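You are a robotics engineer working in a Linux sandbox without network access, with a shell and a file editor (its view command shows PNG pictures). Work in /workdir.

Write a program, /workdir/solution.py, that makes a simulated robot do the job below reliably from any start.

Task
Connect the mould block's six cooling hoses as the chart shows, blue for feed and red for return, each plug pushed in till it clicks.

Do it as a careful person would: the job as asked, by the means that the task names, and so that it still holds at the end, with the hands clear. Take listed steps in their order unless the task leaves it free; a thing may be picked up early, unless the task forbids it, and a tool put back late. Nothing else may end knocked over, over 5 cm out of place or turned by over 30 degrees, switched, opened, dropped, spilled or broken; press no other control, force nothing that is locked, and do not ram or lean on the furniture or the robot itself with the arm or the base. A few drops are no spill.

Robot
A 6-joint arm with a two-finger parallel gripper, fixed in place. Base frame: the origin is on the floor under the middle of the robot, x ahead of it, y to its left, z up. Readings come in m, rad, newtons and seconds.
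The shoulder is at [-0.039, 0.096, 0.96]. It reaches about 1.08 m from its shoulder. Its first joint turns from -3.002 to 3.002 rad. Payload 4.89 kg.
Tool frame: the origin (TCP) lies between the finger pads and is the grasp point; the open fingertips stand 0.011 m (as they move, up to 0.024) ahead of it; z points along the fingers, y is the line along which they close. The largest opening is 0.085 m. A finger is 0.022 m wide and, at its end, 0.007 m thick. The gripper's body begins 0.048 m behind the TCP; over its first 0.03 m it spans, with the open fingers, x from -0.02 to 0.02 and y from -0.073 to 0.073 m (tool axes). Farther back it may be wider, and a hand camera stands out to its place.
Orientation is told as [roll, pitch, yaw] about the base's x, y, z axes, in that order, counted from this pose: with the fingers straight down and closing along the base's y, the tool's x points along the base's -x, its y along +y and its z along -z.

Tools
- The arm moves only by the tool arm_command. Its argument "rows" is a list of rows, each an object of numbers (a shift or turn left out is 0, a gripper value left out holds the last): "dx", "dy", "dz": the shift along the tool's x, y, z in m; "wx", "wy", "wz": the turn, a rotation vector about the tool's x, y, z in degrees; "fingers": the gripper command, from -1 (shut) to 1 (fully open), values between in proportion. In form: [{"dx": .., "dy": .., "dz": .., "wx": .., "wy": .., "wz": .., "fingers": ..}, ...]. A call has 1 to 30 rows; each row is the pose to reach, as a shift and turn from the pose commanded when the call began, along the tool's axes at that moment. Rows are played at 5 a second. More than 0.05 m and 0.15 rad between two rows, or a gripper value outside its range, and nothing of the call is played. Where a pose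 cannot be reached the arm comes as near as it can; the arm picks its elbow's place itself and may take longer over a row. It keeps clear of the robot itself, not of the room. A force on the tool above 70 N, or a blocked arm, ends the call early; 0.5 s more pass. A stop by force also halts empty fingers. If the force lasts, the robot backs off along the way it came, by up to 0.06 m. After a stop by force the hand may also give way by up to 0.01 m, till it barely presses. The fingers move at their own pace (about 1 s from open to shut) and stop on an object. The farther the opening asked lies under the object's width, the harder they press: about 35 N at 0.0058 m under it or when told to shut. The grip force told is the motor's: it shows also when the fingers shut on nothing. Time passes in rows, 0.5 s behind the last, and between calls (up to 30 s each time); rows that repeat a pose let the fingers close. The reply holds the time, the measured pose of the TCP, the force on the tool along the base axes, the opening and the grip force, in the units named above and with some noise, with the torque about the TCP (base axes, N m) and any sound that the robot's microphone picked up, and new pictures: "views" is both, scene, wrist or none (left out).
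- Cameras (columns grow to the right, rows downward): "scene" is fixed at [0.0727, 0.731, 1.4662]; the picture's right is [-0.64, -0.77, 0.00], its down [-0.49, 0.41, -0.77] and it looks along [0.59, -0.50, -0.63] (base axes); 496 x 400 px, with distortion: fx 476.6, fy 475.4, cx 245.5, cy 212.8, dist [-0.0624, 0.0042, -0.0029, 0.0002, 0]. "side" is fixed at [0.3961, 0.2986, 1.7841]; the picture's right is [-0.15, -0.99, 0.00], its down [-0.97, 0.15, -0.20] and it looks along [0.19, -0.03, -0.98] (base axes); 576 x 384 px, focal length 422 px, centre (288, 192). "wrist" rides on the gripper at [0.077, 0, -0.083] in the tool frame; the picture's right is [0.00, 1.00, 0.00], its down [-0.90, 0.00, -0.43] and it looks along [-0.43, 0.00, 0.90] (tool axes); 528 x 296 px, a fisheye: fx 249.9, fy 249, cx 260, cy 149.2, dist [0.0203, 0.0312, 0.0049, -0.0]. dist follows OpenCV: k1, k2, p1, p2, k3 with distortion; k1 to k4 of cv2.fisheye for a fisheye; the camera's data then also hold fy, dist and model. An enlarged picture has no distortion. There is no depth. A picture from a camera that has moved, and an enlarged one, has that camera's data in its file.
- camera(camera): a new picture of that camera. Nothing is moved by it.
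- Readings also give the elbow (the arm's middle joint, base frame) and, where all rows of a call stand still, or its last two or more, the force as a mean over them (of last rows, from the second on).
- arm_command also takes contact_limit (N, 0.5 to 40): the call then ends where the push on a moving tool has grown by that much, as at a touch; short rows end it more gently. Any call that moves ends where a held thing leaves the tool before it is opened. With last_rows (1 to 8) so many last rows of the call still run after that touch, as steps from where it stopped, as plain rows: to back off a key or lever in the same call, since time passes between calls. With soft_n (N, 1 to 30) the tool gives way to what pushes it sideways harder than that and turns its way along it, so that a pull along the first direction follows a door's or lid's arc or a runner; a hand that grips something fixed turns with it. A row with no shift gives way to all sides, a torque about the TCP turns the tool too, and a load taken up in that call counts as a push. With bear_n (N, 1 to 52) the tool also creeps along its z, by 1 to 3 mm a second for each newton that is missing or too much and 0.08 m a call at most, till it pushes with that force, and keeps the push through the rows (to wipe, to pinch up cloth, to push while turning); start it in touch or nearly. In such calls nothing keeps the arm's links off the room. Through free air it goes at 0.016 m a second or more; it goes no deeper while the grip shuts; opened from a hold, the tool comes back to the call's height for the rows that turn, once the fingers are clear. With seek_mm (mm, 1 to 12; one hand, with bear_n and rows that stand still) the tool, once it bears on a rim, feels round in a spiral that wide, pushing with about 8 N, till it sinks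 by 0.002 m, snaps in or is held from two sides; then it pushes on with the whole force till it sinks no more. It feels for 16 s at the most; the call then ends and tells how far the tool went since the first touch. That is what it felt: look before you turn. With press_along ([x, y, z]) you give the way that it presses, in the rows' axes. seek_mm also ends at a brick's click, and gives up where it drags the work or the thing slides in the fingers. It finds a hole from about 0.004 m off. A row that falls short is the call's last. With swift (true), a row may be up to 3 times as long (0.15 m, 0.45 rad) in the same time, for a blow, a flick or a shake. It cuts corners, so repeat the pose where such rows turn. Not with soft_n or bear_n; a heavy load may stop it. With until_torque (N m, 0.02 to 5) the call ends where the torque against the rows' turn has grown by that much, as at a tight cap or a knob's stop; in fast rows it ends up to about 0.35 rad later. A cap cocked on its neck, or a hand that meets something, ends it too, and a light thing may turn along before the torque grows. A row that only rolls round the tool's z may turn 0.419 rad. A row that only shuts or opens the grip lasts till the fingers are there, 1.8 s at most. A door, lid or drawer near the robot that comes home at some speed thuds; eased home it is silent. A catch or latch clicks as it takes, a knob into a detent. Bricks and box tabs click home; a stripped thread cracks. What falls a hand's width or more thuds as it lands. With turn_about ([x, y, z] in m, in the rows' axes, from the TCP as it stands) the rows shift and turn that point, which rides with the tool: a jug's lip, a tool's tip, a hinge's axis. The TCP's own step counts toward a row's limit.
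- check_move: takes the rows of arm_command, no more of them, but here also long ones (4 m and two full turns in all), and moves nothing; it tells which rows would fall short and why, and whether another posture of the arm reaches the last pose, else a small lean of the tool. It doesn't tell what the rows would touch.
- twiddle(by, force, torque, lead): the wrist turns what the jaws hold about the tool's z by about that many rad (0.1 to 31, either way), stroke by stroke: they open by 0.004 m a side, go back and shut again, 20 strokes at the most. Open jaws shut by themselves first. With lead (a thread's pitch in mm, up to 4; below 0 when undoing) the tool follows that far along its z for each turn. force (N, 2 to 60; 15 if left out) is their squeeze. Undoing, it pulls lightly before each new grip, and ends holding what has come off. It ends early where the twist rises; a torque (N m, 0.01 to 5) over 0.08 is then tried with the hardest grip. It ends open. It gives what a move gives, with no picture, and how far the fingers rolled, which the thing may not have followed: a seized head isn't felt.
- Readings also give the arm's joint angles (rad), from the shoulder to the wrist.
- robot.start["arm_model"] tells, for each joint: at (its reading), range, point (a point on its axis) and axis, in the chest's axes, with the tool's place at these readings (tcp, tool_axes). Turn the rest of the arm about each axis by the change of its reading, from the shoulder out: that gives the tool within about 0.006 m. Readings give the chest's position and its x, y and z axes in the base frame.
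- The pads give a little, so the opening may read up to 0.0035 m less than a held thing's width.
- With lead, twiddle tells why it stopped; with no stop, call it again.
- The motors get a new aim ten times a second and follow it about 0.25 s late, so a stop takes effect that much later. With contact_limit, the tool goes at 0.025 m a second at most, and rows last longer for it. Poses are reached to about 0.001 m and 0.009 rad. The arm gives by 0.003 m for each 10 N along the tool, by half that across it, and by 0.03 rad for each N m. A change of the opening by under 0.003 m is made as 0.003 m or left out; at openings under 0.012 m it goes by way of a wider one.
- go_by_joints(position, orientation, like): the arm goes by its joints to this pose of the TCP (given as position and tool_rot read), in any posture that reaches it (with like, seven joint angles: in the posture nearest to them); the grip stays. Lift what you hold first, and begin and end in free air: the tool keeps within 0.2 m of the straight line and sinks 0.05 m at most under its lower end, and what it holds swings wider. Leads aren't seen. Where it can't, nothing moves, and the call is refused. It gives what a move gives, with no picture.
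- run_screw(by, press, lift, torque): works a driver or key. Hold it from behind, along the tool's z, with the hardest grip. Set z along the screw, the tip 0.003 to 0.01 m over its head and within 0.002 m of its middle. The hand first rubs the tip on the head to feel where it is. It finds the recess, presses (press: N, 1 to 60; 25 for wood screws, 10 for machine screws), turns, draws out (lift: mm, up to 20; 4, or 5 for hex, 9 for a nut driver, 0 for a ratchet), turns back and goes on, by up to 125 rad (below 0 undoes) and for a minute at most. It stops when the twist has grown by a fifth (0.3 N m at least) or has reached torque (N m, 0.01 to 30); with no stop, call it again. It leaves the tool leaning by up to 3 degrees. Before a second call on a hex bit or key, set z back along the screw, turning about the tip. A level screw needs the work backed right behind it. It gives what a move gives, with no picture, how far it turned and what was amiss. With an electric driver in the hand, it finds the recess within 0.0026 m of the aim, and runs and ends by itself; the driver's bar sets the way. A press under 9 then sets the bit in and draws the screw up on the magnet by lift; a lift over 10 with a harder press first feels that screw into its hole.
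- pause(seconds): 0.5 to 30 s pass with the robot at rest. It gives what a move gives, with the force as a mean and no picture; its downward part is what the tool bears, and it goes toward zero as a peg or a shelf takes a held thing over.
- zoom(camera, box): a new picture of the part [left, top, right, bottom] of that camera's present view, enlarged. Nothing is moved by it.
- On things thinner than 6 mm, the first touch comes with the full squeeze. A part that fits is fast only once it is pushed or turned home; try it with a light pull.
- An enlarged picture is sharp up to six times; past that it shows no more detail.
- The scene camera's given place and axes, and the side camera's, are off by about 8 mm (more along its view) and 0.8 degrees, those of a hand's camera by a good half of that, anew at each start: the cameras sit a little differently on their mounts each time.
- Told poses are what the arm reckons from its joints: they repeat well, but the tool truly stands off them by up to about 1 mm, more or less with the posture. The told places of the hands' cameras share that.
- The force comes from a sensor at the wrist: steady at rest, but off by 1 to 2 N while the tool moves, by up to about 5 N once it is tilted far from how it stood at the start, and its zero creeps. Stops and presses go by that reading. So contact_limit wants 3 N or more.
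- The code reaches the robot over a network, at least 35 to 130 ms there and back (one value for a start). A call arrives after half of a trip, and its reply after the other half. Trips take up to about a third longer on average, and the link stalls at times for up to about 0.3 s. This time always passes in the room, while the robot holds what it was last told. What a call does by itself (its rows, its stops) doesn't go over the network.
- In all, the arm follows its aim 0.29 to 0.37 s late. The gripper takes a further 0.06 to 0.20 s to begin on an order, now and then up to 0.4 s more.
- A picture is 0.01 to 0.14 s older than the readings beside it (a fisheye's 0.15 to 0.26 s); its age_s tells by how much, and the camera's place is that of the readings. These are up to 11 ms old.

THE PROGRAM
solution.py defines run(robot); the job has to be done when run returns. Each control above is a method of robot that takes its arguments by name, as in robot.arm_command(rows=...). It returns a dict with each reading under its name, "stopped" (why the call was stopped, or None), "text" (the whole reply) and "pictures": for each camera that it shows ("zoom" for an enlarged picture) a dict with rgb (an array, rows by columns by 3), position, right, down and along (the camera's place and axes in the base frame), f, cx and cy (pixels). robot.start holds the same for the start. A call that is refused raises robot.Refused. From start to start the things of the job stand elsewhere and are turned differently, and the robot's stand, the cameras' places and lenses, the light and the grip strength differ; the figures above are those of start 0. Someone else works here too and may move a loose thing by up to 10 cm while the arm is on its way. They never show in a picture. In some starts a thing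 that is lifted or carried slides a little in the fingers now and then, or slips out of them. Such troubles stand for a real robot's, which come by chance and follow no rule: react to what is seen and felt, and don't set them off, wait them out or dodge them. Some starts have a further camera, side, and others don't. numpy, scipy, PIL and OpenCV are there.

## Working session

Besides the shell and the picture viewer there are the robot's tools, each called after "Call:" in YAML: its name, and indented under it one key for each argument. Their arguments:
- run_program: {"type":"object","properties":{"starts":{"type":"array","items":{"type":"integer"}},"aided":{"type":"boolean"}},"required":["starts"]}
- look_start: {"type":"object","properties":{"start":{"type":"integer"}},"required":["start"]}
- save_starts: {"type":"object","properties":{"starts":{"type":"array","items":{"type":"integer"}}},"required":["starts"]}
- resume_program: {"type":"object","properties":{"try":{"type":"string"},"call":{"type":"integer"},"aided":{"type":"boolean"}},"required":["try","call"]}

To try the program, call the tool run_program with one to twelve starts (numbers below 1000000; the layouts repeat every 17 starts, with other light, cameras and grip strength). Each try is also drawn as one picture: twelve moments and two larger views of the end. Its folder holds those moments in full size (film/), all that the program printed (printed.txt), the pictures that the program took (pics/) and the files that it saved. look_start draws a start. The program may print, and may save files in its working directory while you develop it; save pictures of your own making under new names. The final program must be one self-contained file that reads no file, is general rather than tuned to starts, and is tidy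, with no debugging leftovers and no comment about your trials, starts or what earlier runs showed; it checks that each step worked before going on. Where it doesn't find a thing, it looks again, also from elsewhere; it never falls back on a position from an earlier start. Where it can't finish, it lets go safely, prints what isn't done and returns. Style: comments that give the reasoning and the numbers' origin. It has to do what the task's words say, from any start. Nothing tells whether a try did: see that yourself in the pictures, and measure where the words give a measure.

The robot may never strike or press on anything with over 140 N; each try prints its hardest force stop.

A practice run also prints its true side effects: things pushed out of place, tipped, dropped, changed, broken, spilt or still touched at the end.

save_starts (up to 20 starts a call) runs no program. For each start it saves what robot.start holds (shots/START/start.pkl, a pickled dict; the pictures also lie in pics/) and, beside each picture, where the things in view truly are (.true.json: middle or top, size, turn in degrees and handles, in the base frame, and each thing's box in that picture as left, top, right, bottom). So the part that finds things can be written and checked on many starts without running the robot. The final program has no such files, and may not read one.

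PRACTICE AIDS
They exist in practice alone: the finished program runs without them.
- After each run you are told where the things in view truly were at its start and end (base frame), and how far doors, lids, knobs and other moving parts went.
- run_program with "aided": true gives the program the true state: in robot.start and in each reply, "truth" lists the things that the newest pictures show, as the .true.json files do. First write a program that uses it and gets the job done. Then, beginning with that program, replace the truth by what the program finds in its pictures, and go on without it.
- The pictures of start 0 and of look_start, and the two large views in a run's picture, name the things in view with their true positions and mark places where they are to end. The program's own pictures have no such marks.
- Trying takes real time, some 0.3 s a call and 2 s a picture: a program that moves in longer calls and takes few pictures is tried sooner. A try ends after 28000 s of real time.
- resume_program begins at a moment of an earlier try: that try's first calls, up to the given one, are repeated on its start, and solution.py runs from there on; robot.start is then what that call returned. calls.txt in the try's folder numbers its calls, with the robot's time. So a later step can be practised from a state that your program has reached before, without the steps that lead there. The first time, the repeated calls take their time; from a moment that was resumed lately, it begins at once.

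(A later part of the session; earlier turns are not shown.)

```bash
cd /workdir && md5sum solution.py dev/final_b.py && ls && ls dev src && wc -l src/* && cat src/e_hand.py
```

```text
cfcd3161b0dff5adffccd8f0a55dbd6d  solution.py
cfcd3161b0dff5adffccd8f0a55dbd6d  dev/final_b.py
dev
pics
runs
shots
solution.py
src
start0
view
dev:
_main.py
asides.py
ba0.py
base0.py
build.py
e1.py
e2.py
e3.py
e4.py
e5.py
e6.py
e7.py
final_a.py
final_b.py
grid.py
held_set.py
lib.py
lint.py
m1.py
m2.py
m3.py
m_fallback.py
m_slip.py
nt.sh
patch.py
plan.py
rec.py
replay.py
resume.py
show.py
src_013
src_020
src_024
src_025
sub.py
sum.py
t_aim.py
t_aim2.py
t_chart.py
t_chart2.py
t_coarse.py
t_crop.py
t_false.py
t_grips.py
t_held.py
t_held0.py
t_held2.py
t_lay.py
t_looks.py
t_moved.py
t_moved2.py
t_over.py
t_plan.py
t_plugs.py
t_prof.py
t_survey.py
t_weave.py

src:
a_head.py
b_arm.py
c_rig.py
d_hoses.py
e_hand.py
f_fitter.py
g_job.py
  179 src/a_head.py
  133 src/b_arm.py
  259 src/c_rig.py
  324 src/d_hoses.py
  322 src/e_hand.py
  257 src/f_fitter.py
  218 src/g_job.py
 1692 total


# ---------------------------------------------------------------- where to take hold

LEAN = 0.26                      # fingers leaning forward on a plug keep the hand's body off the faces
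GRIP_ALONG = -0.004              # a little behind the sleeve's middle, so that the sleeve is home before they touch
TIP_GAP = 0.001                  # left under the finger tips
BITE = 0.0055                    # how far the tips reach past a plug's axis where the bench allows
MOST_TURN = 2.2                  # of the hand to either side; over this bench the last joint ends at about 2.4
SQUEEZE = -0.002                 # the least room at which a hold is still tried

# room is the hand's least clearance; cost counts the want of it, and other drawbacks, in metres too.
Hold = namedtuple("Hold", "cost room pose opening")


def hand_on(axis, lean, roll=0.0):
    return Rotation.from_rotvec(roll * axis).as_matrix() @ hand(heading_of(axis), lean + math.asin(axis[2]))


def backed(pose, distance):
    return pose[0] - distance * pose[1][:, 2], pose[1]


def hand_boxes(opening):
    """The hand as boxes (low and high corners, tool frame), measured in the scene camera's pictures."""
    half, tip = opening / 2, tip_reach(opening)
    steps = [(0.011, 0.011, half + 0.008, 0.0), (0.011, 0.011, half + 0.013, 0.01),             # fingers
             (0.014, 0.014, half + 0.024, 0.037), (0.014, 0.014, half + 0.032, 0.044),          # links
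             (0.018, 0.018, half + 0.036, 0.052), (0.018, 0.018, half + 0.046, 0.065),          # knuckles
             (0.02, 0.02, 0.07, 0.072), (0.057, 0.045, 0.045, 0.1), (0.0, 0.108, 0.02, 0.095)]  # palm, body, camera
    return np.array([[(-front, -side, -0.3), (back, side, tip - up)] for front, back, side, up in steps])


def hand_room(rig, pose, opening, balls=np.zeros((0, 4))):
    """The least distance from the hand, and the space between its fingers, to the rig and to these balls."""
    boxes = hand_boxes(opening)
    inside = ((balls[:, :3] - pose[0]) @ pose[1])[:, None]
    out = np.maximum(boxes[:, 0] - inside, inside - boxes[:, 1])
    gaps = (np.linalg.norm(np.maximum(out, 0), axis=-1) + np.minimum(out.max(-1), 0)).min(1) - balls[:, 3]
    shares = np.array([(i, j, 1) for i in (0, 0.5, 1) for j in (0, 0.25, 0.5, 0.75, 1)])
    soles = boxes[:, None, 0] + shares * (boxes[:, 1] - boxes[:, 0])[:, None]
    return min(gaps.min(initial=1.0), rig.gap(pose[0] + soles @ pose[1].T).min())


def obstacles(rig, plugs):
    """Plugs and hoses as balls, each less what it gives way by: loose plugs roll aside, hoses in the air bend."""
    balls = [np.zeros((0, 4))]
    for plug in plugs:
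        balls.append(plug.balls() - [0, 0, 0, 0 if plug.socket else 0.002])
        give = np.clip(0.2 * (plug.hose[:, 2] - rig.bench - 0.015), 0, 0.005)
        balls.append(np.c_[plug.hose, HOSE_R - give])
    return np.vstack(balls)


def without(balls, course):
    """The balls near a stretch of hose or plug, but not those of that stretch itself."""
    apart = cdist(balls[:, :3], course).min(1)
    return balls[(apart > 0.003) & (apart < 0.15)]


# Ways to come down on a round thing: (slack of the opening, shift aside, roll). Where one side is tight,
# that side's finger goes close by the thing and the knuckle over it is tipped away.
WAYS = [(0.012, 0, 0), (0.007, 0, 0)]
WAYS += [(0.007, side * 0.0015, side * roll) for side in (1, -1) for roll in (0, 0.09, 0.18)]


def hold_at(arm, rig, point, axis, radius, lean, balls, ways=WAYS):
    """The best of these ways to take a round thing there."""
    holds = []
    for slack, aside, roll in ways:
        opening, axes = 2 * radius + slack, hand_on(axis, lean, roll)
        place = point - axes @ [0, arm.jaws_middle + aside, tip_reach(2 * radius) - BITE]
        lowest = place[2] + axes[2, 2] * tip_reach(2 * radius) - abs(axes[2, :2]) @ [0.011, opening / 2 + 0.007]
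        raised = max(0.0, rig.bench + TIP_GAP - lowest)
        pose = place + raised * UP, axes
        room = min(hand_room(rig, pose, opening, balls), arm.spare(pose), arm.spare(backed(pose, 0.055)),
                   0.1 * (MOST_TURN - abs(heading_of(axis))), 0.1 * (0.9 - math.acos(-axes[2, 2])))
        # 4 mm of room cover the errors of sight and arm. With that much, the plainest and deepest hold is the best.
        cost = (max(0.004 - room, 0) + 0.05 * (0.012 - slack) + 0.3 * abs(aside) + 0.006 * abs(roll)
                + 2 * max(raised - 0.003, 0))
        holds.append(Hold(cost, room, pose, opening))
    return min(holds, key=lambda hold: hold.cost)


def hand_at(rig, name, lean, roll):
    """The hand's pose with a plug home in this socket."""
    axes = hand_on(rig.inward[name], lean, roll)
    return seated(rig, name).at(GRIP_ALONG) - (tip_reach(2 * SLEEVE_R) - BITE) * axes[:, 2], axes


@functools.cache
def roll_at(rig, name):
    """The least roll about a socket's axis that keeps the knuckles off the next part, which may stand further out."""
    def worth(roll):
        return hand_room(rig, hand_at(rig, name, LEAN - 0.04, roll), 2 * SLEEVE_R + 0.008) - 0.004 * abs(roll)

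    return max(np.linspace(-0.3, 0.3, 7), key=worth)


def sleeve_hold(arm, rig, plugs, plug, socket):
    """The best way to take a plug by its sleeve, at a lean with which the hand then gets to the socket."""
    balls = without(obstacles(rig, plugs), np.vstack([plug.at(np.arange(-0.024, 0.03, 0.002)), plug.hose[:5]]))
    ways = [(slack, 0, roll_at(rig, socket)) for slack in (0.012, 0.007)] if plug.socket else WAYS
    holds = []
    for lean in (LEAN, 0.12, 0.36):
        home = hand_at(rig, socket, lean, roll_at(rig, socket))
        short = 0.3 * max(0.012 - arm.spare(home), 0) + 2 * max(0.004 - hand_room(rig, home, 2 * SLEEVE_R), 0)
        for along in GRIP_ALONG + np.array([0, -0.004, -0.008, 0.003, 0.008])[:3 if plug.socket else None]:
            hold = hold_at(arm, rig, plug.at(along), plug.axis, SLEEVE_R, lean, balls, ways)
            # Held ahead of its middle, a plug needs a second grip to go home.
            awkward = 0.15 * abs(along - GRIP_ALONG) + 0.003 * (along > 0) + 0.005 * abs(lean - LEAN) + short
            holds.append(hold._replace(cost=hold.cost + awkward))
    return min(holds, key=lambda hold: hold.cost)


def hose_hold(arm, rig, plugs, plug, avoid):
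    """The best hold on a plug's hose, and that piece of hose (told like a plug)."""
    balls, holds = obstacles(rig, plugs), []
    loose, fixed = ([], []) if plug.tethered else crossings(plug, plugs)
    # A hose that is in at one end has to be held on its free leg, for that to be turned aside.
    for k in range(6, round(0.42 * HOSE_LENGTH / STEP) if plug.tethered else len(plug.hose) - 6):
        axis = unit(plug.hose[k - 4] - plug.hose[k + 4])
        # A traced height is good to 3 mm, so reach that much deeper where the hose is off the bench.
        point = np.r_[plug.hose[k, :2], max(plug.hose[k, 2] - 0.003, rig.bench + HOSE_R)]
        piece = Plug(plug.colour, point, axis if axis @ rig.ahead > 0 else -axis)
        near = without(balls, plug.hose[k - 5:k + 6])
        hold = hold_at(arm, rig, point, piece.axis, HOSE_R, piece.dip + 0.05, near, WAYS[:1])
        bent = np.linalg.norm(plug.hose[k - 3] + plug.hose[k + 3] - 2 * plug.hose[k])
        drag = 0.02 * threaded(loose, k * STEP) + 0.1 * threaded(fixed, k * STEP)
        overhang = min(k, len(plug.hose) - k) * STEP             # the more of it, the less sure how the plug will lie
        cost = max(0.008 - hold.room, 0) + 0.4 * bent + 0.03 * overhang + 0.005 * abs(piece.dip) + drag + avoid(point)
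        holds.append((cost, hold, piece))
    return min(holds, key=lambda entry: entry[0])[1:]


def room_at(arm, rig, centre, axis, balls):
    """The room for the ordinary hold, if a plug lay there."""
    return hold_at(arm, rig, centre + GRIP_ALONG * axis, axis, SLEEVE_R, LEAN, balls, WAYS[1:2]).room


# ---------------------------------------------------------------- where things will come to lie

def seated(rig, name):
    plug = Plug("", rig.sockets[name] - SLEEVE_HALF * rig.inward[name], rig.inward[name])
    plug.socket, plug.hose = name, plug.at(np.arange(FERRULE_END, -0.08, -STEP))
    return plug


def arch(rig, link):
    """The two plugs of a hose as it will lie when connected: half an ellipse that sags by 18 mm."""
    left, right = seated(rig, link.left), seated(rig, link.right)
    span, turn = right.hose[0] - left.hose[0], np.linspace(0, math.pi, 70)[:, None]
    bulge = 0.45 * math.sqrt(max(HOSE_LENGTH**2 - span @ span, 0)) * rig.ahead + 0.018 * UP
    left.join(right, left.hose[0] + span * (1 - np.cos(turn)) / 2 - bulge * np.sin(turn))
    return [left, right]


def landing(arm, rig, plugs, name, side):
    """How far to one side (1: left) of a socket the hose's free plug had best come to lie, and the room there.

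    The hose springs back to its U, so the plug slides up to the face, turning outward the further it is
    set aside. Friction keeps it up to 0.11 m away.
    """
    balls = obstacles(rig, plugs + [seated(rig, name)])
    spreads = np.arange(0.03, 0.121, 0.005)
    foot = rig.sockets[name] + (SLEEVE_R - SOCKET_HEIGHT) * UP
    rooms = [room_at(arm, rig, foot + side * spread * rig.left - (0.032 + 0.8 * max(spread - 0.085, 0)) * rig.ahead,
                     level(rig.heading + side * 8 * (spread - 0.048)), balls) for spread in spreads]
    likely = np.convolve(np.minimum(rooms, 0.015), [0.15, 0.2, 0.3, 0.2, 0.15], "valid")     # it lands up to 10 mm off
    best = (likely - 0.02 * abs(spreads[2:-2] - 0.08)).argmax()
    return side * spreads[2 + best], likely[best]


def bends_left(plug):
    """Whether the hose, seen from behind the plug, comes round on its left."""
    steps = np.diff(plug.hose, axis=0)
    return np.cross(steps[:-1], steps[1:])[:, 2].sum() < 0


def crossings(plug, plugs):
    """How far along this plug's hose others lie across it: loose ones, and those that are plugged in."""
    def heights(hose):                       # a hose is stiff, so one that lies on another is raised for 50 mm around
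        return ndimage.gaussian_filter1d(hose[:, 2], 4)

    loose, fixed = [], []
    for k, other in enumerate(plugs):
        if other not in (plug, plug.mate) and other.mate not in plugs[:k]:
            apart = cdist(plug.hose[:, :2], other.hose[:, :2])
            labels, count = ndimage.label(apart < STEP, np.ones((3, 3)))
            for mine, theirs in ndimage.minimum_position(apart, labels, range(1, count + 1)):
                if heights(other.hose)[theirs] > heights(plug.hose)[mine]:
                    (fixed if other.socket or other.tethered else loose).append(mine * STEP)
    return loose, fixed


def threaded(crossed, held=0.0):
    """How much of a hose has to pass under those crossings, if it is lifted so far from its first plug."""
    return max((place if place < held else HOSE_LENGTH - place for place in crossed), default=0.0)


def snared(plug, plugs):
    """Whether the hose's bend would hook onto a connected hose, if it were lifted by this plug."""
    return threaded(crossings(plug, plugs)[1]) > HOSE_LENGTH / 2


def outlook(arm, rig, hoses, links):
    """The least want of room in store for these loose hoses, if one is taken after each of the links is made."""
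    def want(plug):
        room = -math.inf if snared(plug, arches) else room_at(arm, rig, plug.centre, plug.axis, balls)
        return np.clip(0.008 - room, 0, 0.012)

    if not hoses or len(links) < 2:
        return 0.0
    wants = []
    for count in range(1, min(len(hoses), len(links) - 1) + 1):
        arches = [plug for link in links[:count] for plug in arch(rig, link)]
        balls = obstacles(rig, arches)
        wants.append([min(map(want, hose)) for hose in hoses])
    return np.array(wants)[linear_sum_assignment(wants)].sum()


def on_bench(rig, points):
    """Whether these points are within the part of the bench that the hoses are laid out on."""
    out, along = (rig.middle - points) @ rig.ahead, (points - rig.middle) @ rig.left
    return bool(np.all((out < 0.29) & (abs(along) < 0.33) & (rig.gap(points) > 0.008)))


def free_place(arm, rig, others, plug, piece, middle):
    """Where to set down a held piece of a hose, so that this plug of it lies free, and in sight of a look at middle."""
    if plug.tethered:
        # The U of a hose that is in at one end stays open at a right angle, once its free leg lies on the bench.
        side, origin, body = 1 if bends_left(plug.mate) else -1, rig.sockets[plug.mate.socket], plug.hose[:24]
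        spots = [(side * aside, out, side * turn) for aside, out, turn in
                 ((0.175, 0.16, 1.35), (0.15, 0.19, 1.57), (0.125, 0.215, 1.75), (0.1, 0.235, 1.9))]
        creeps = (0, 0.015, 0.03)            # let go, it creeps back toward the faces
    else:
        origin, body, creeps = middle, plug.hose, (0,)
        spots = itertools.product(np.arange(-0.21, 0.22, 0.03), np.arange(0.1, 0.27, 0.025), np.linspace(-1.5, 1.5, 5))
    balls, places = obstacles(rig, others), []
    nearest = cKDTree(balls[:, :2])
    for aside, out, heading in spots:
        turn = wrap(rig.heading + heading - plug.heading)
        spin, centre = Rotation.from_rotvec(turn * UP).as_matrix(), origin + aside * rig.left - out * rig.ahead
        laid = centre + (np.vstack([piece.centre, plug.at(NOSE_TIP), body]) - plug.centre) @ spin.T
        laid[:, 2], centre[2] = rig.bench + (SLEEVE_R if piece is plug else HOSE_R), rig.bench + SLEEVE_R
        room = min(room_at(arm, rig, centre + creep * rig.ahead, level(rig.heading + heading), balls)
                   for creep in creeps)
        crowded = (nearest.query(laid[:, :2])[0] < 0.02).mean()
        unseen = max(abs((laid - middle) @ rig.left).max() - 0.2, 0)
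        cost = (max(0.015 - room, 0) + 0.03 * crowded + 0.2 * unseen + 0.015 * np.linalg.norm(centre - plug.centre)
                + (not on_bench(rig, laid)) + (abs(piece.heading + turn) > MOST_TURN))
        places.append((cost, Plug(plug.colour, laid[0], level(piece.heading + turn))))
    note('place', *[(round(c * 1000, 1), (p.centre - piece.centre) * 1000, round(p.heading - piece.heading, 2)) for c, p in sorted(places, key=lambda e: e[0])[:1]])  #D
    return min(places, key=lambda entry: entry[0])[1]


# ---------------------------------------------------------------- a plug in the fingers

class Grip:
    """How a plug sits in the fingers: its middle and axis in the tool frame."""

    def __init__(self, plug, pose):
        self.colour = plug.colour
        self.centre, self.axis = (plug.centre - pose[0]) @ pose[1], plug.axis @ pose[1]

    @property
    def lean(self):
        return math.atan2(self.axis[2], -self.axis[0])

    def plug(self, pose):
        return Plug(self.colour, pose[0] + pose[1] @ self.centre, pose[1] @ self.axis)

    def pose(self, centre, axis, roll=0.0):
        """The hand's pose that puts the plug there."""
        axes = hand_on(axis, self.lean, roll)
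        return centre - axes @ self.centre, axes

    def measured(self, view, pose, mouth=None):
        """The grip as the picture shows it, or None if no plug is seen there. The pads keep it centred and square."""
        # Before a face of its own colour, which the brass mirrors, a plug's front is faint: so compare
        # ratios, and paint out the socket's mouth, whose rim would pass for the nose.
        hole = np.zeros(view.rgb.shape[:2], np.uint8)
        if mouth is not None:
            radius = round((BORE / 2 + 0.002) * view.pixels_per_metre(mouth))
            cv2.circle(hole, np.int32(view.project(mouth)), radius, 1, -1)
        painted = cv2.inpaint(view.rgb, hole, 3, cv2.INPAINT_TELEA).astype(np.float32)
        view.contrast = 0.6 * np.log(cv2.GaussianBlur(painted, (0, 0), 1.0) + 12)

        def poses(x):
            axes = np.stack([-np.cos(x[:, 3]), x[:, 4], np.sin(x[:, 3])], -1)
            return pose[0] + x[:, :3] @ pose[1].T, unit(axes) @ pose[1].T

        def score(x, pixels):                # beyond a lean of 0.45 the sleeve hides the nose
            return (edge_match([view], *poses(x), pixels, HELD_OUTLINE) - np.maximum(x[:, 3] - 0.45, 0)
                    + 0.04 * pixels * colour_match([view], self.colour, *poses(x), nose=0))

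        fits = []
        for spread in (0.5, 1.0, 2.0, 3.0):  # the wider searches find a plug that has slid
            x = np.array([self.centre[0], 0, self.centre[2], self.lean, 0])
            for pixels, scale in ((5, spread), (2.5, 0.4), (1.5, 0.2)):
                across = min(scale, 1)
                steps = np.array([0.002, 0.0007, 0.002, 0.06, 0.01]) * [scale, across, scale, scale, across]
                x = climb(lambda x: score(x, pixels), x, steps, rounds=10, count=320)
            fits.append((score(x[None], 1.5)[0], x))
        match, x = max(fits, key=lambda fit: fit[0])
        centres, axes = poses(x[None])
        note('held', x, round(match, 2), np.round([f[0] for f in fits], 2))  #D
        return Grip(Plug(self.colour, centres[0], axes[0]), pose) if match > 0.33 else None  # a plug gives 0.4 to 0.6


def seen_mouth(rig, view, name):
    """A socket's mouth as a close picture shows it: where a circle of its bore is darker within than without."""
    across = np.array([left_of(rig.inward[name]), UP])
    turns = np.linspace(0, 2 * math.pi, 48, endpoint=False)
    circle = np.c_[np.cos(turns), np.sin(turns)] @ across
    light = np.log(cv2.GaussianBlur(view.rgb.min(2).astype(np.float32), (0, 0), 0.8) + 8)
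    shifts = np.mgrid[-0.005:0.005:0.00015, -0.005:0.005:0.00015].reshape(2, -1).T @ across
    inner, outer = (sample(light, view.project(rig.sockets[name] + shifts[:, None] + (BORE / 2 + k * 0.0003) * circle))
                    for k in (-1, 1))
    match = np.clip(outer - inner, -1, 1).mean(1)
    note('mouth', name, shifts[match.argmax()] * 1000, round(match.max(), 2))  #D
    return rig.sockets[name] + shifts[match.argmax()] if match.max() > 0.3 else None    # a mouth gives 0.6 and more
```

```bash
cd /workdir && cat src/g_job.py
```

```text
# ---------------------------------------------------------------- the job

STATIONS = [((-0.15, 0.25), (0.25, 0.0), (-0.05, -0.22)),        # (lean, roll) of three views from above
            ((0.15, 0.3), (-0.2, 0.0), (0.2, -0.3)),
            ((0.35, 0.12), (-0.1, 0.1), (0.05, -0.35))]
FLUSH = 0.0013                   # a sleeve is seen to 0.7 mm; one that the catch hasn't taken stands 3 mm proud
MOST_STEPS = 30                  # for one hose, which needs two; the rest are for tangles, slips and second looks


class Job:
    """Looks, takes the one step that the picture calls for, and looks again, till the chart is met."""

    def __init__(self, arm, rig, links):
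        self.arm, self.rig, self.fitter = arm, rig, Fitter(arm, rig)
        # Wide spans first: the narrow hoses can then be laid over them, with room left for their free plugs.
        self.links = sorted(links, key=lambda link: -round(math.dist(*(rig.sockets[name] for name in link[1:])), 2))
        self.views, self.plugs = [], []
        self.clicked = []                    # the sockets whose plugs went home, in that order
        self.pushes, self.unplugged = Counter(), Counter()       # by socket
        self.tried = []                      # where the hand has taken hold since a plug last went in or out
        self.doubts = 0                      # looks in a row that didn't show what the next step needs

    def middle(self, colour):
        return np.mean([self.rig.sockets[name] for link in self.links if link.colour == colour for name in link[1:]], 0)

    def look(self, colour):
        """Look down on the hoses of one colour; in doubt from other sides, and then over more of the bench."""
        rig = self.rig
        target = self.middle(colour) - 0.03 * rig.ahead - SOCKET_HEIGHT * UP
        targets = [target] + [target + 0.22 * (-1) ** self.doubts * rig.left - 0.04 * rig.ahead] * (self.doubts > 1)
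        self.views = [self.arm.look(target, 0.39, WIDE_BOX, rig.heading, lean, roll)
                      for target in targets for lean, roll in STATIONS[self.doubts % 3]]
        believed = [(plug.centre, plug.mate.centre) for plug in self.plugs
                    if plug.mate and not (plug.socket and plug.tethered)]
        believed += [[rig.sockets[name] - SLEEVE_HALF * rig.inward[name] for name in link[1:]] for link in self.links]
        self.plugs = find_hoses(rig, self.views, believed)
        keep(self.views, self.plugs)  #D

    def avoid(self, place):
        return 0.01 * sum(np.linalg.norm(place - other) < 0.015 for other in self.tried)

    def is_free(self, plug, name):
        """Whether the hand has room at this plug, and its hose will follow it in good order."""
        if sleeve_hold(self.arm, self.rig, self.plugs, plug, name).room - self.avoid(plug.centre) < SQUEEZE:
            return False
        # A loose hose that doesn't lie in its narrow U is twisted, and would be so in the socket too.
        twisted = plug.mate and math.dist(plug.centre, plug.mate.centre) > 0.12 and len(self.tried) < 3
        return plug.tethered or not (twisted or snared(plug, self.plugs))

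    def take(self, plug, name):
        self.tried.append(plug.centre)
        self.fitter.take(self.views, self.plugs, plug, name)

    def lay_free(self, plug, piece):
        """Lay the held piece of a hose so that this plug of it can be taken after the next look."""
        rig, others = self.rig, [other for other in self.plugs if other not in (plug, plug.mate)]
        arches = [end for link in self.links for end in arch(rig, link)]
        others += [seated(rig, plug.mate.socket)] if plug.tethered else arches
        place = free_place(self.arm, rig, others, plug, piece, self.middle(plug.colour))
        if plug.tethered:
            self.fitter.lay_leg(place)
        else:
            side = np.sign((plug.hose.mean(0) - piece.centre) @ left_of(piece.axis))
            self.fitter.lay_hose(place, side, bool(crossings(plug, self.plugs)[0]))

    def unplug(self, plug):
        note('UNPLUG', plug.socket)  #D
        self.take(plug, plug.socket)
        self.pushes[plug.socket] = 0
        self.unplugged[plug.socket] += 1
        self.record(plug.socket, False)
        self.fitter.draw_out(plug.socket)
        self.lay_free(plug, plug)

    def move_aside(self, plug):
        """Free a plug by moving its hose. Where a hose that is in at one end won't come free, begin it anew."""
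        hold, piece = hose_hold(self.arm, self.rig, self.plugs, plug, self.avoid)
        note('ASIDE', plug.centre, 'hose hold', round(hold.room * 1000, 1), round(np.linalg.norm(piece.centre - plug.centre), 3), piece.centre, round(piece.dip, 2), crossings(plug, self.plugs))  #D
        if plug.tethered and (hold.room < 2 * SQUEEZE or len(self.tried) > 2):
            return self.unplug(plug.mate)
        self.tried.append(piece.centre)
        self.fitter.take_hose(hold, piece)
        if crossings(plug, self.plugs)[1] and not plug.tethered:
            self.fitter.drag_out()
        self.lay_free(plug, piece)

    def record(self, name, home):
        note('HOME', name, home)  #D
        self.clicked = [other for other in self.clicked if other != name] + [name] * bool(home)
        self.tried = []

    def first_end(self, link, loose):
        """Choose the hose and the end to begin with, such that the hose keeps the U it has, and plug that in."""
        arm, rig, options = self.arm, self.rig, []
        links = [link] + [other for other in self.links if other.colour == link.colour and other != link
                          and other.left not in self.clicked and other.right not in self.clicked]
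        for plug in loose:
            name, side = (link.right, 1) if bends_left(plug) else (link.left, -1)
            others = [other for other in self.plugs if other not in (plug, plug.mate)]
            spread, room = landing(arm, rig, others, name, side)
            later = [[other, other.mate or other] for k, other in enumerate(loose)
                     if other in others and other.mate not in loose[:k]]
            free, (riders, arches) = self.is_free(plug, name), crossings(plug, self.plugs)
            # A hose that lies across this one has to slide off its far end, so the less way it has to go the better.
            under = threaded(riders + arches * free)
            ridden = 0.004 + 0.05 * under if under else 0.0
            # Moving a loose hose aside is a small matter; freeing a plug that has landed badly is a greater one.
            taking = sleeve_hold(arm, rig, self.plugs, plug, name).cost if free else 0.015
            landed = np.interp(room, (-0.003, 0.001, 0.006), (0.03, 0.005, 0.0)) + 0.01 * self.unplugged[name]
            unsure = self.avoid(plug.centre) + 0.005 * (plug.mate is None) + 0.03 * max(0.7 - plug.score, 0)
            cost = taking + ridden + landed + unsure + 0.7 * outlook(arm, rig, later, links)
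            options.append((cost, plug, name, spread, free, ridden))
            note('  option', name, plug.centre, 'cost', round(cost * 1000, 1), 'taking', round(taking * 1000, 1), 'landing', round(spread, 3), round(room * 1000, 1), 'ridden', round(ridden * 1000, 1), 'outlook', round(1000 * outlook(arm, rig, later, links), 1))  #D
        _, plug, name, spread, free, ridden = min(options, key=lambda option: option[0])
        note('FIRST', name, plug.centre, round(spread, 3))  #D
        if not free:
            return self.move_aside(plug)
        self.take(plug, name)
        self.fitter.carry_hose(name, spread, ridden)
        self.record(name, self.fitter.insert(name))

    def second_end(self, plug, name):
        note('SECOND', name, 'lies', (plug.centre - self.rig.sockets[plug.mate.socket]) @ np.array([self.rig.ahead, self.rig.left, UP]).T, round(plug.heading - self.rig.heading, 2), round(plug.dip, 2), round(plug.score, 2))  #D
        if not self.is_free(plug, name):
            return self.move_aside(plug)
        self.take(plug, name)
        self.fitter.carry_end(name)
        self.record(name, self.fitter.insert(name))

    def push_in(self, plug):
        note('PUSH', plug.socket, round(plug.proud * 1000, 1))  #D
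        self.pushes[plug.socket] += 1
        self.take(plug, plug.socket)
        self.record(plug.socket, self.fitter.push_again(plug.socket))

    def next_step(self, link):
        """What the last look calls for on this hose: "done", "doubt", or a step to take and its arguments."""
        filled = {plug.socket: plug for plug in self.plugs if plug.socket}
        ends = [filled[name] for name in link[1:] if name in filled]
        for plug in ends:
            if plug.socket not in self.clicked or plug.proud > FLUSH:
                if self.pushes[plug.socket] < 3:
                    return self.push_in, plug
                if plug.socket not in self.clicked:
                    return self.unplug, plug
        if any(name in self.clicked and name not in filled for name in link[1:]) and self.doubts < 1:
            return "doubt"
        if len(ends) == 2:
            if ends[0].mate is ends[1] or (self.doubts > 1 and not (ends[0].mate and ends[1].mate)):
                return "done"
            last = max(ends, key=lambda plug: self.clicked.index(plug.socket))
            return "doubt" if self.doubts < 3 else (self.unplug, last)
        if ends:
            mate = ends[0].mate
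            if mate and not mate.socket and (mate.score > 0.4 or self.doubts):
                return self.second_end, mate, link.right if ends[0].socket == link.left else link.left
            return "doubt" if self.doubts < 5 else (self.unplug, ends[0])
        loose = [plug for plug in self.plugs if plug.colour == link.colour and not plug.socket
                 and (not plug.mate.socket if plug.mate else self.doubts and plug.score > 0.6)]
        # A hose that isn't seen whole may be tangled with the one that would be taken.
        whole = sum(plug.colour == link.colour and plug.mate is not None for plug in self.plugs)
        known = whole >= 2 * sum(other.colour == link.colour for other in self.links)
        return (self.first_end, link, loose) if loose and (known or self.doubts > 2) else "doubt"

    def connect(self, colour, tries):
        """Work on the hoses of one colour till a look shows them all right. Gives those that aren't."""
        self.doubts = 0
        while True:
            self.look(colour)
            steps = {link: self.next_step(link) for link in self.links if link.colour == colour}
            undone = [link for link, step in steps.items() if step != "done"]
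            link = next((link for link in undone if tries[link] < MOST_STEPS), None)
            if link is None:
                return undone
            tries[link] += 1
            if steps[link] == "doubt":
                note('DOUBT', link)  #D
                self.doubts += 1
                continue
            self.doubts = 0
            try:
                steps[link][0](*steps[link][1:])
            except Mishap as mishap:
                note('MISHAP', mishap)  #D
                self.fitter.recover()

    def finish(self):
        """Work on one colour can disturb the other, so the last look at each comes after all handling."""
        tries, undone, quiet = Counter(), {}, 0
        for colour in itertools.cycle(("red", "blue")):
            grips = self.fitter.grips
            undone[colour] = self.connect(colour, tries)
            quiet = quiet + 1 if grips == self.fitter.grips else 1
            if quiet == 2:
                return undone["blue"] + undone["red"]


def run(robot):
    arm = Arm(robot)
    try:
        rig, views = survey(arm)
        keep_rig(rig, arm)  #D
        job = Job(arm, rig, read_chart(arm, rig, views))
    except Failed as reason:
        print(f"Not done: no hose is connected, because {reason}.")
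        return
    try:
        undone = job.finish()
    except Failed as reason:
        print(f"Stopped with the fingers open, because {reason}.")
        undone = [link for link in job.links if not {link.left, link.right} <= set(job.clicked)]
    else:
        if not undone:
            print("All six hoses are connected as the chart shows.")
    for link in undone:
        print(f"Not done: the {link.colour} hose from {link.left} to {link.right}.")
```

```bash
cd /workdir && cat src/f_fitter.py
```

```text
# ---------------------------------------------------------------- handling

STAND_OFF = 0.02                 # nose to face for the last picture, in which the mouth still shows over the nose
DEPTH = NOSE_TIP - SLEEVE_HALF   # of the nose in a socket, when the sleeve meets the face
TILT = 0.4                       # a plug held nose up by this has its hose hanging under it, and more in reach
HANG = 0.345                     # that hose is 0.275 long, so from this height it passes over the others
HANGS_ASIDE = 0.062              # lowered, its other plug comes to lie this far to the side
OVER = 0.10                      # a plug this high passes over those that are in
SNAG = 12                        # N; a hose weighs under 1 N, and 11 N draw a plug out of its socket
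FIRM = 33                        # N; the catch takes 21 to 30 N, 3 mm before home


class Mishap(Exception):
    """A step didn't work: look again, and go on from what is seen."""


class Fitter:
    """Takes, carries and inserts plugs."""

    def __init__(self, arm, rig):
        self.arm, self.rig = arm, rig
        self.grip = None
        self.origin, self.height = None, OVER                    # where the held thing lay, and how high it is carried
        self.grips = 0                       # how often the hand has gone down among the hoses

    def move(self, *poses, **options):
        if not self.arm.go(*poses, **options):
            raise Mishap(self.arm.reading["stopped"])

    def tow(self, *poses, **options):
        """Move a held hose slowly, and stop if it snags: 5 mm a row is the pace at which a contact is felt."""
        self.move(*poses, stride=0.005, contact_limit=SNAG, **options)

    def hover(self, hold):
        """Bring the open fingers over a hold, coming down along their own line."""
        self.grips += 1
        self.move(backed(hold.pose, 0.15), backed(hold.pose, 0.09), opening=hold.opening)
        self.move(backed(hold.pose, 0.055), contact_limit=6, hold=3)

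    def close_on(self, hold, thing, width):
        """Feel down to the hold, or to the bench under it, and shut the fingers on a thing of this width."""
        arm = self.arm
        self.move(backed(hold.pose, 0.055), opening=hold.opening, contact_limit=6)
        on_the_bench = hold.pose[0][2] + tip_reach(hold.opening) * hold.pose[1][2, 2] < self.rig.bench + 0.009
        for _ in range(2):                   # a hose that the knuckles brush gives way to a second push
            arm.go(backed(hold.pose, -0.0035 if on_the_bench else -0.001), contact_limit=6, stride=0.004)
            early = (hold.pose[0] - arm.pose[0]) @ hold.pose[1][:, 2]
            note('descent', bool(arm.reading["stopped"]), round(early * 1000, 1), arm.force)  #D
            if early < 0.002:
                break
        else:
            raise Mishap("something is in the fingers' way")
        self.move(backed((arm.pose[0], arm.aim[1]), TIP_GAP), hold=1)
        self.move(opening=0, hold=3)
        if abs(arm.width - width) > 0.002:
            raise Mishap("the fingers didn't shut on it")
        self.grip, self.origin, self.height = Grip(thing, arm.pose), thing, OVER

    def take(self, views, plugs, plug, socket):
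        """Take a plug by its sleeve, after a close look that shows it is still there."""
        arm, rig = self.arm, self.rig
        self.hover(sleeve_hold(arm, rig, plugs, plug, socket))
        close = arm.picture(NEAR_BOX)
        seen = plug if plug.socket else fit_plug(views + [close] * 2, plug, rig.bench, 0.001)
        match = sleeve_seen([close], seen)
        note('refit', (seen.centre - plug.centre) * 1000, round(seen.heading - plug.heading, 3), round(seen.dip, 2), round(match, 2))  #D
        if match < 0.6:                      # from so close, a sleeve gives 0.9 and more
            raise Mishap("the plug isn't where it was seen")
        plug.centre, plug.axis = seen.centre, seen.axis
        hold = sleeve_hold(arm, rig, plugs, plug, socket)
        note('hold', round(hold.cost * 1000, 1), round(hold.room * 1000, 1), round(hold.opening, 4), Grip(plug, hold.pose).centre, round(Grip(plug, hold.pose).lean, 2), 'roll', round(hold.pose[1][2, 1], 2))  #D
        self.close_on(hold, plug, 2 * SLEEVE_R)

    def take_hose(self, hold, piece):
        self.hover(hold)
        self.close_on(hold, piece, 2 * HOSE_R)

    def aloft(self, point, height, heading, tilt=0.0):
        """The pose with the held thing at this height over a point, drawn toward the robot as far as the arm needs."""
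        centre, axis = np.r_[point[:2], self.rig.bench + height], axis_of(heading, -tilt)
        while self.arm.spare(self.grip.pose(centre, axis)) < 0.008:
            centre = centre - 0.005 * level(heading_of(centre - self.arm.base))
        return self.grip.pose(centre, axis)

    def lift(self, height, tilt=0.0):
        held, self.height = self.grip.plug(self.arm.aim), height
        self.tow(backed(self.arm.aim, 0.045), self.aloft(held.centre, height, held.heading, tilt))

    def before(self, name):
        return self.rig.sockets[name] - (STAND_OFF + NOSE_TIP) * self.rig.inward[name]

    def shed(self):
        """Lift on till a hose that is hooked onto the held one slips off, before that moves on."""
        self.move(self.arm.shifted(0.11 * UP - 0.03 * self.rig.ahead), stride=0.015, hold=5)

    def carry_hose(self, name, spread, ridden):
        """Carry a whole hose to a socket, setting its other plug down spread metres to the left on the way.

        That plug is lowered close to the face, inside the arches: set down outside, it would slide in under them.
        """
        inward, heading = self.rig.inward[name], heading_of(self.rig.inward[name])
        spot = self.rig.sockets[name] - 0.03 * inward + (spread - math.copysign(HANGS_ASIDE, spread)) * self.rig.left
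        self.lift(HANG, TILT)
        if ridden:
            self.shed()
        self.move(self.aloft(spot, HANG, heading, TILT), stride=0.025, hold=7)       # let it swing out
        self.move(self.aloft(spot, 0.21, heading, TILT), self.aloft(spot, 0.14, heading, TILT / 2),
                  self.aloft(self.before(name), OVER, heading), stride=0.015)

    def carry_end(self, name):
        """Carry the free end of a hose whose other plug is in."""
        self.lift(OVER)
        self.tow(self.aloft(self.before(name), OVER, heading_of(self.rig.inward[name])))

    def drag_out(self):
        """Draw a held hose away from the faces, so that its plugs slide out under the arches before they rise."""
        self.tow(backed(self.arm.aim, 0.02), self.arm.shifted(0.1 * (UP - self.rig.ahead)))

    def set_down(self, place):
        self.arm.go(self.grip.pose(place.centre + 0.002 * UP, place.axis), stride=0.005, contact_limit=6)
        self.let_go()

    def lay_leg(self, place):
        """Swing the free leg of a hose over the arches to a place."""
        self.lift(OVER + 0.02)
        self.tow(self.aloft(place.centre, self.height, place.heading))
        self.set_down(place)

    def lay_hose(self, place, side, ridden):
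        """Lay a whole hose at a place, with its other leg to this side (1: left).

        The U closes as it hangs. So its other plug, which is on the bench from a height of 0.2 on, is set down wide.
        """
        spot = place.centre + 0.08 * side * left_of(place.axis)
        self.lift(HANG)
        if ridden:
            self.shed()
        self.move(self.aloft(spot, HANG, place.heading), stride=0.025, hold=3)
        self.move(self.aloft(spot, 0.2, place.heading), self.aloft(place.centre, 0.08, place.heading), stride=0.01)
        self.set_down(place)

    def measure_grip(self, mouth=None):
        """Plugs may slide in the fingers, so see how this one sits now."""
        view = self.arm.picture(HELD_BOX)
        grip = self.grip.measured(view, self.arm.pose, mouth)
        if grip is None:
            raise Mishap("the plug isn't seen in the fingers")
        self.grip, self.arm.jaws_middle = grip, grip.centre[1]
        return view

    def at_depth(self, name, mouth, depth):
        inward = self.rig.inward[name]
        return self.grip.pose(mouth + (depth - NOSE_TIP) * inward, inward, roll_at(self.rig, name))

    def depth_in(self, mouth, inward):
        return (self.grip.plug(self.arm.pose).at(NOSE_TIP) - mouth) @ inward

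    def insert(self, name):
        """Line the nose up with the mouth, both seen in one picture so that the camera's errors cancel, and go in."""
        arm, rig = self.arm, self.rig
        for _ in range(4):
            self.tow(self.at_depth(name, rig.sockets[name], -STAND_OFF), hold=3)
            mouth = seen_mouth(rig, self.measure_grip(rig.sockets[name]), name)
            if self.grip.plug(arm.pose).at(NOSE_TIP)[2] > rig.sockets[name][2] + 0.003:
                continue                     # it has slid so that the nose covers the mouth
            if mouth is None:
                mouth = rig.sockets[name]
            pose = self.at_depth(name, mouth, 0.009)
            if hand_room(rig, pose, arm.width) < 0 or arm.spare(pose) < 0.005:
                raise Mishap("the plug sits too askew in the fingers")
            self.move(self.at_depth(name, mouth, -0.012), self.at_depth(name, mouth, -0.005), stride=0.006, hold=2)
            free = arm.force
            mouth = self.enter(name, mouth, free)
            if mouth is not None:
                return self.push_home(name, mouth, free)
        raise Mishap("the plug doesn't go in")

    def enter(self, name, mouth, free):
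        """Get the nose into the mouth, feeling for that if it meets the face. Gives where it truly is, or None."""
        arm, inward = self.arm, self.rig.inward[name]
        for depth in (0.004, 0.007):         # so far it goes in with 3 N; against the face each mm takes 4 N
            self.move(self.at_depth(name, mouth, depth), stride=0.003, hold=2)
            note('entry', arm.force - free)  #D
            if (free - arm.force) @ inward > 6:
                break
        else:
            return mouth
        blocked = self.depth_in(mouth, inward)
        self.move(self.at_depth(name, mouth, blocked - 0.003), stride=0.003, hold=2)
        arm.go(hold=5, bear_n=8, seek_mm=4, press_along=(inward @ arm.aim[1]).tolist())
        depth = self.depth_in(mouth, inward)
        note('SEEK', round(blocked * 1000, 1), round(depth * 1000, 1), arm.reading["stopped"])  #D
        return self.grip.plug(arm.pose).at(NOSE_TIP - depth) if depth > min(blocked + 0.003, 0.008) else None

    def push_home(self, name, mouth, free):
        """Push in small steps till the catch is heard. True if the plug is home."""
        arm, inward = self.arm, self.rig.inward[name]
        reach = DEPTH + hand_room(self.rig, self.at_depth(name, mouth, DEPTH), arm.width)
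        if reach < DEPTH - 0.0005:           # the fingers would meet the face first: leave the rest to a second grip
            self.move(self.at_depth(name, mouth, reach), stride=0.003, hold=2)
            clicked = False
        else:
            for depth in np.arange(DEPTH + 0.003, DEPTH + 0.02, 0.0025):     # the arm gives by 8 mm at the catch
                self.move(self.at_depth(name, mouth, depth), stride=0.003, hold=2)
                note('push', round(depth, 4), arm.force - free, round(1000 * (self.grip.plug(arm.pose).at(NOSE_TIP) - mouth) @ inward, 1), arm.sounds)  #D
                clicked = "snap" in arm.sounds or "click" in arm.sounds
                if clicked or (free - arm.force) @ inward > FIRM:
                    break
        self.move((arm.pose[0] + 0.0005 * inward, arm.aim[1]), stride=0.004, hold=0 if clicked else 3)
        if not clicked:
            self.measure_grip()
            clicked = self.depth_in(mouth, inward) > DEPTH - 0.001
        self.let_go()
        return clicked

    def push_again(self, name):
        """Push a plug that was taken in its socket; it may have sagged there, so level it first."""
        self.move(hold=2)
        free = self.arm.force
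        self.measure_grip()
        depth = self.depth_in(self.rig.sockets[name], self.rig.inward[name])
        mouth = self.grip.plug(self.arm.pose).at(NOSE_TIP - depth)
        self.move(self.at_depth(name, mouth, depth), stride=0.003)
        return self.push_home(name, mouth, free)

    def draw_out(self, name):
        self.move(self.arm.shifted(-(DEPTH + STAND_OFF) * self.rig.inward[name]), stride=0.004, contact_limit=30)
        self.origin = Plug("", self.before(name) + (SLEEVE_R - SOCKET_HEIGHT) * UP, self.rig.inward[name])

    def let_go(self):
        """Open, and back the hand out along its own line. If a hose hooks on it, give slack, turn, and try again."""
        arm, self.grip = self.arm, None
        if arm.width < 0.02:
            arm.go(opening=max(arm.width + 0.008, 0.016), hold=3)
        for turn, limit in ((0.4, 8), (-0.8, 8), (0.8, 15), (-0.4, 15), (0.0, 35)):
            clear = backed(arm.aim, max(0.0, self.rig.bench + 0.17 - arm.aim[0][2]))
            if arm.go(clear, stride=0.005, contact_limit=limit):
                return
            slack = arm.aim[0] + 0.02 * unit(arm.force), Rotation.from_rotvec(turn * UP).as_matrix() @ arm.aim[1]
            arm.go(slack, stride=0.005, contact_limit=limit)
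        raise Failed("a hose is caught on the hand")

    def recover(self):
        """After a mishap: leave a plug that is in a socket there, lay anything else back, and lift the hand clear."""
        arm = self.arm
        if self.grip and arm.width > HOSE_R and self.rig.gap(self.grip.plug(arm.pose).at(NOSE_TIP)) > -0.006:
            held = self.grip.plug(arm.aim)
            if self.rig.gap(held.at(NOSE_TIP)) < 0.01:
                arm.go(arm.shifted(-STAND_OFF * held.axis), stride=0.005, contact_limit=SNAG)
            way = [self.grip.pose(self.origin.centre + 0.002 * UP, self.origin.axis)]
            if math.dist(held.centre[:2], self.origin.centre[:2]) > 0.04:
                stops = self.grip.plug(arm.aim), self.origin
                way = [self.aloft(stop.centre, self.height, stop.heading) for stop in stops] + way
            arm.go(*way, stride=0.005, contact_limit=8)
        self.let_go()
```

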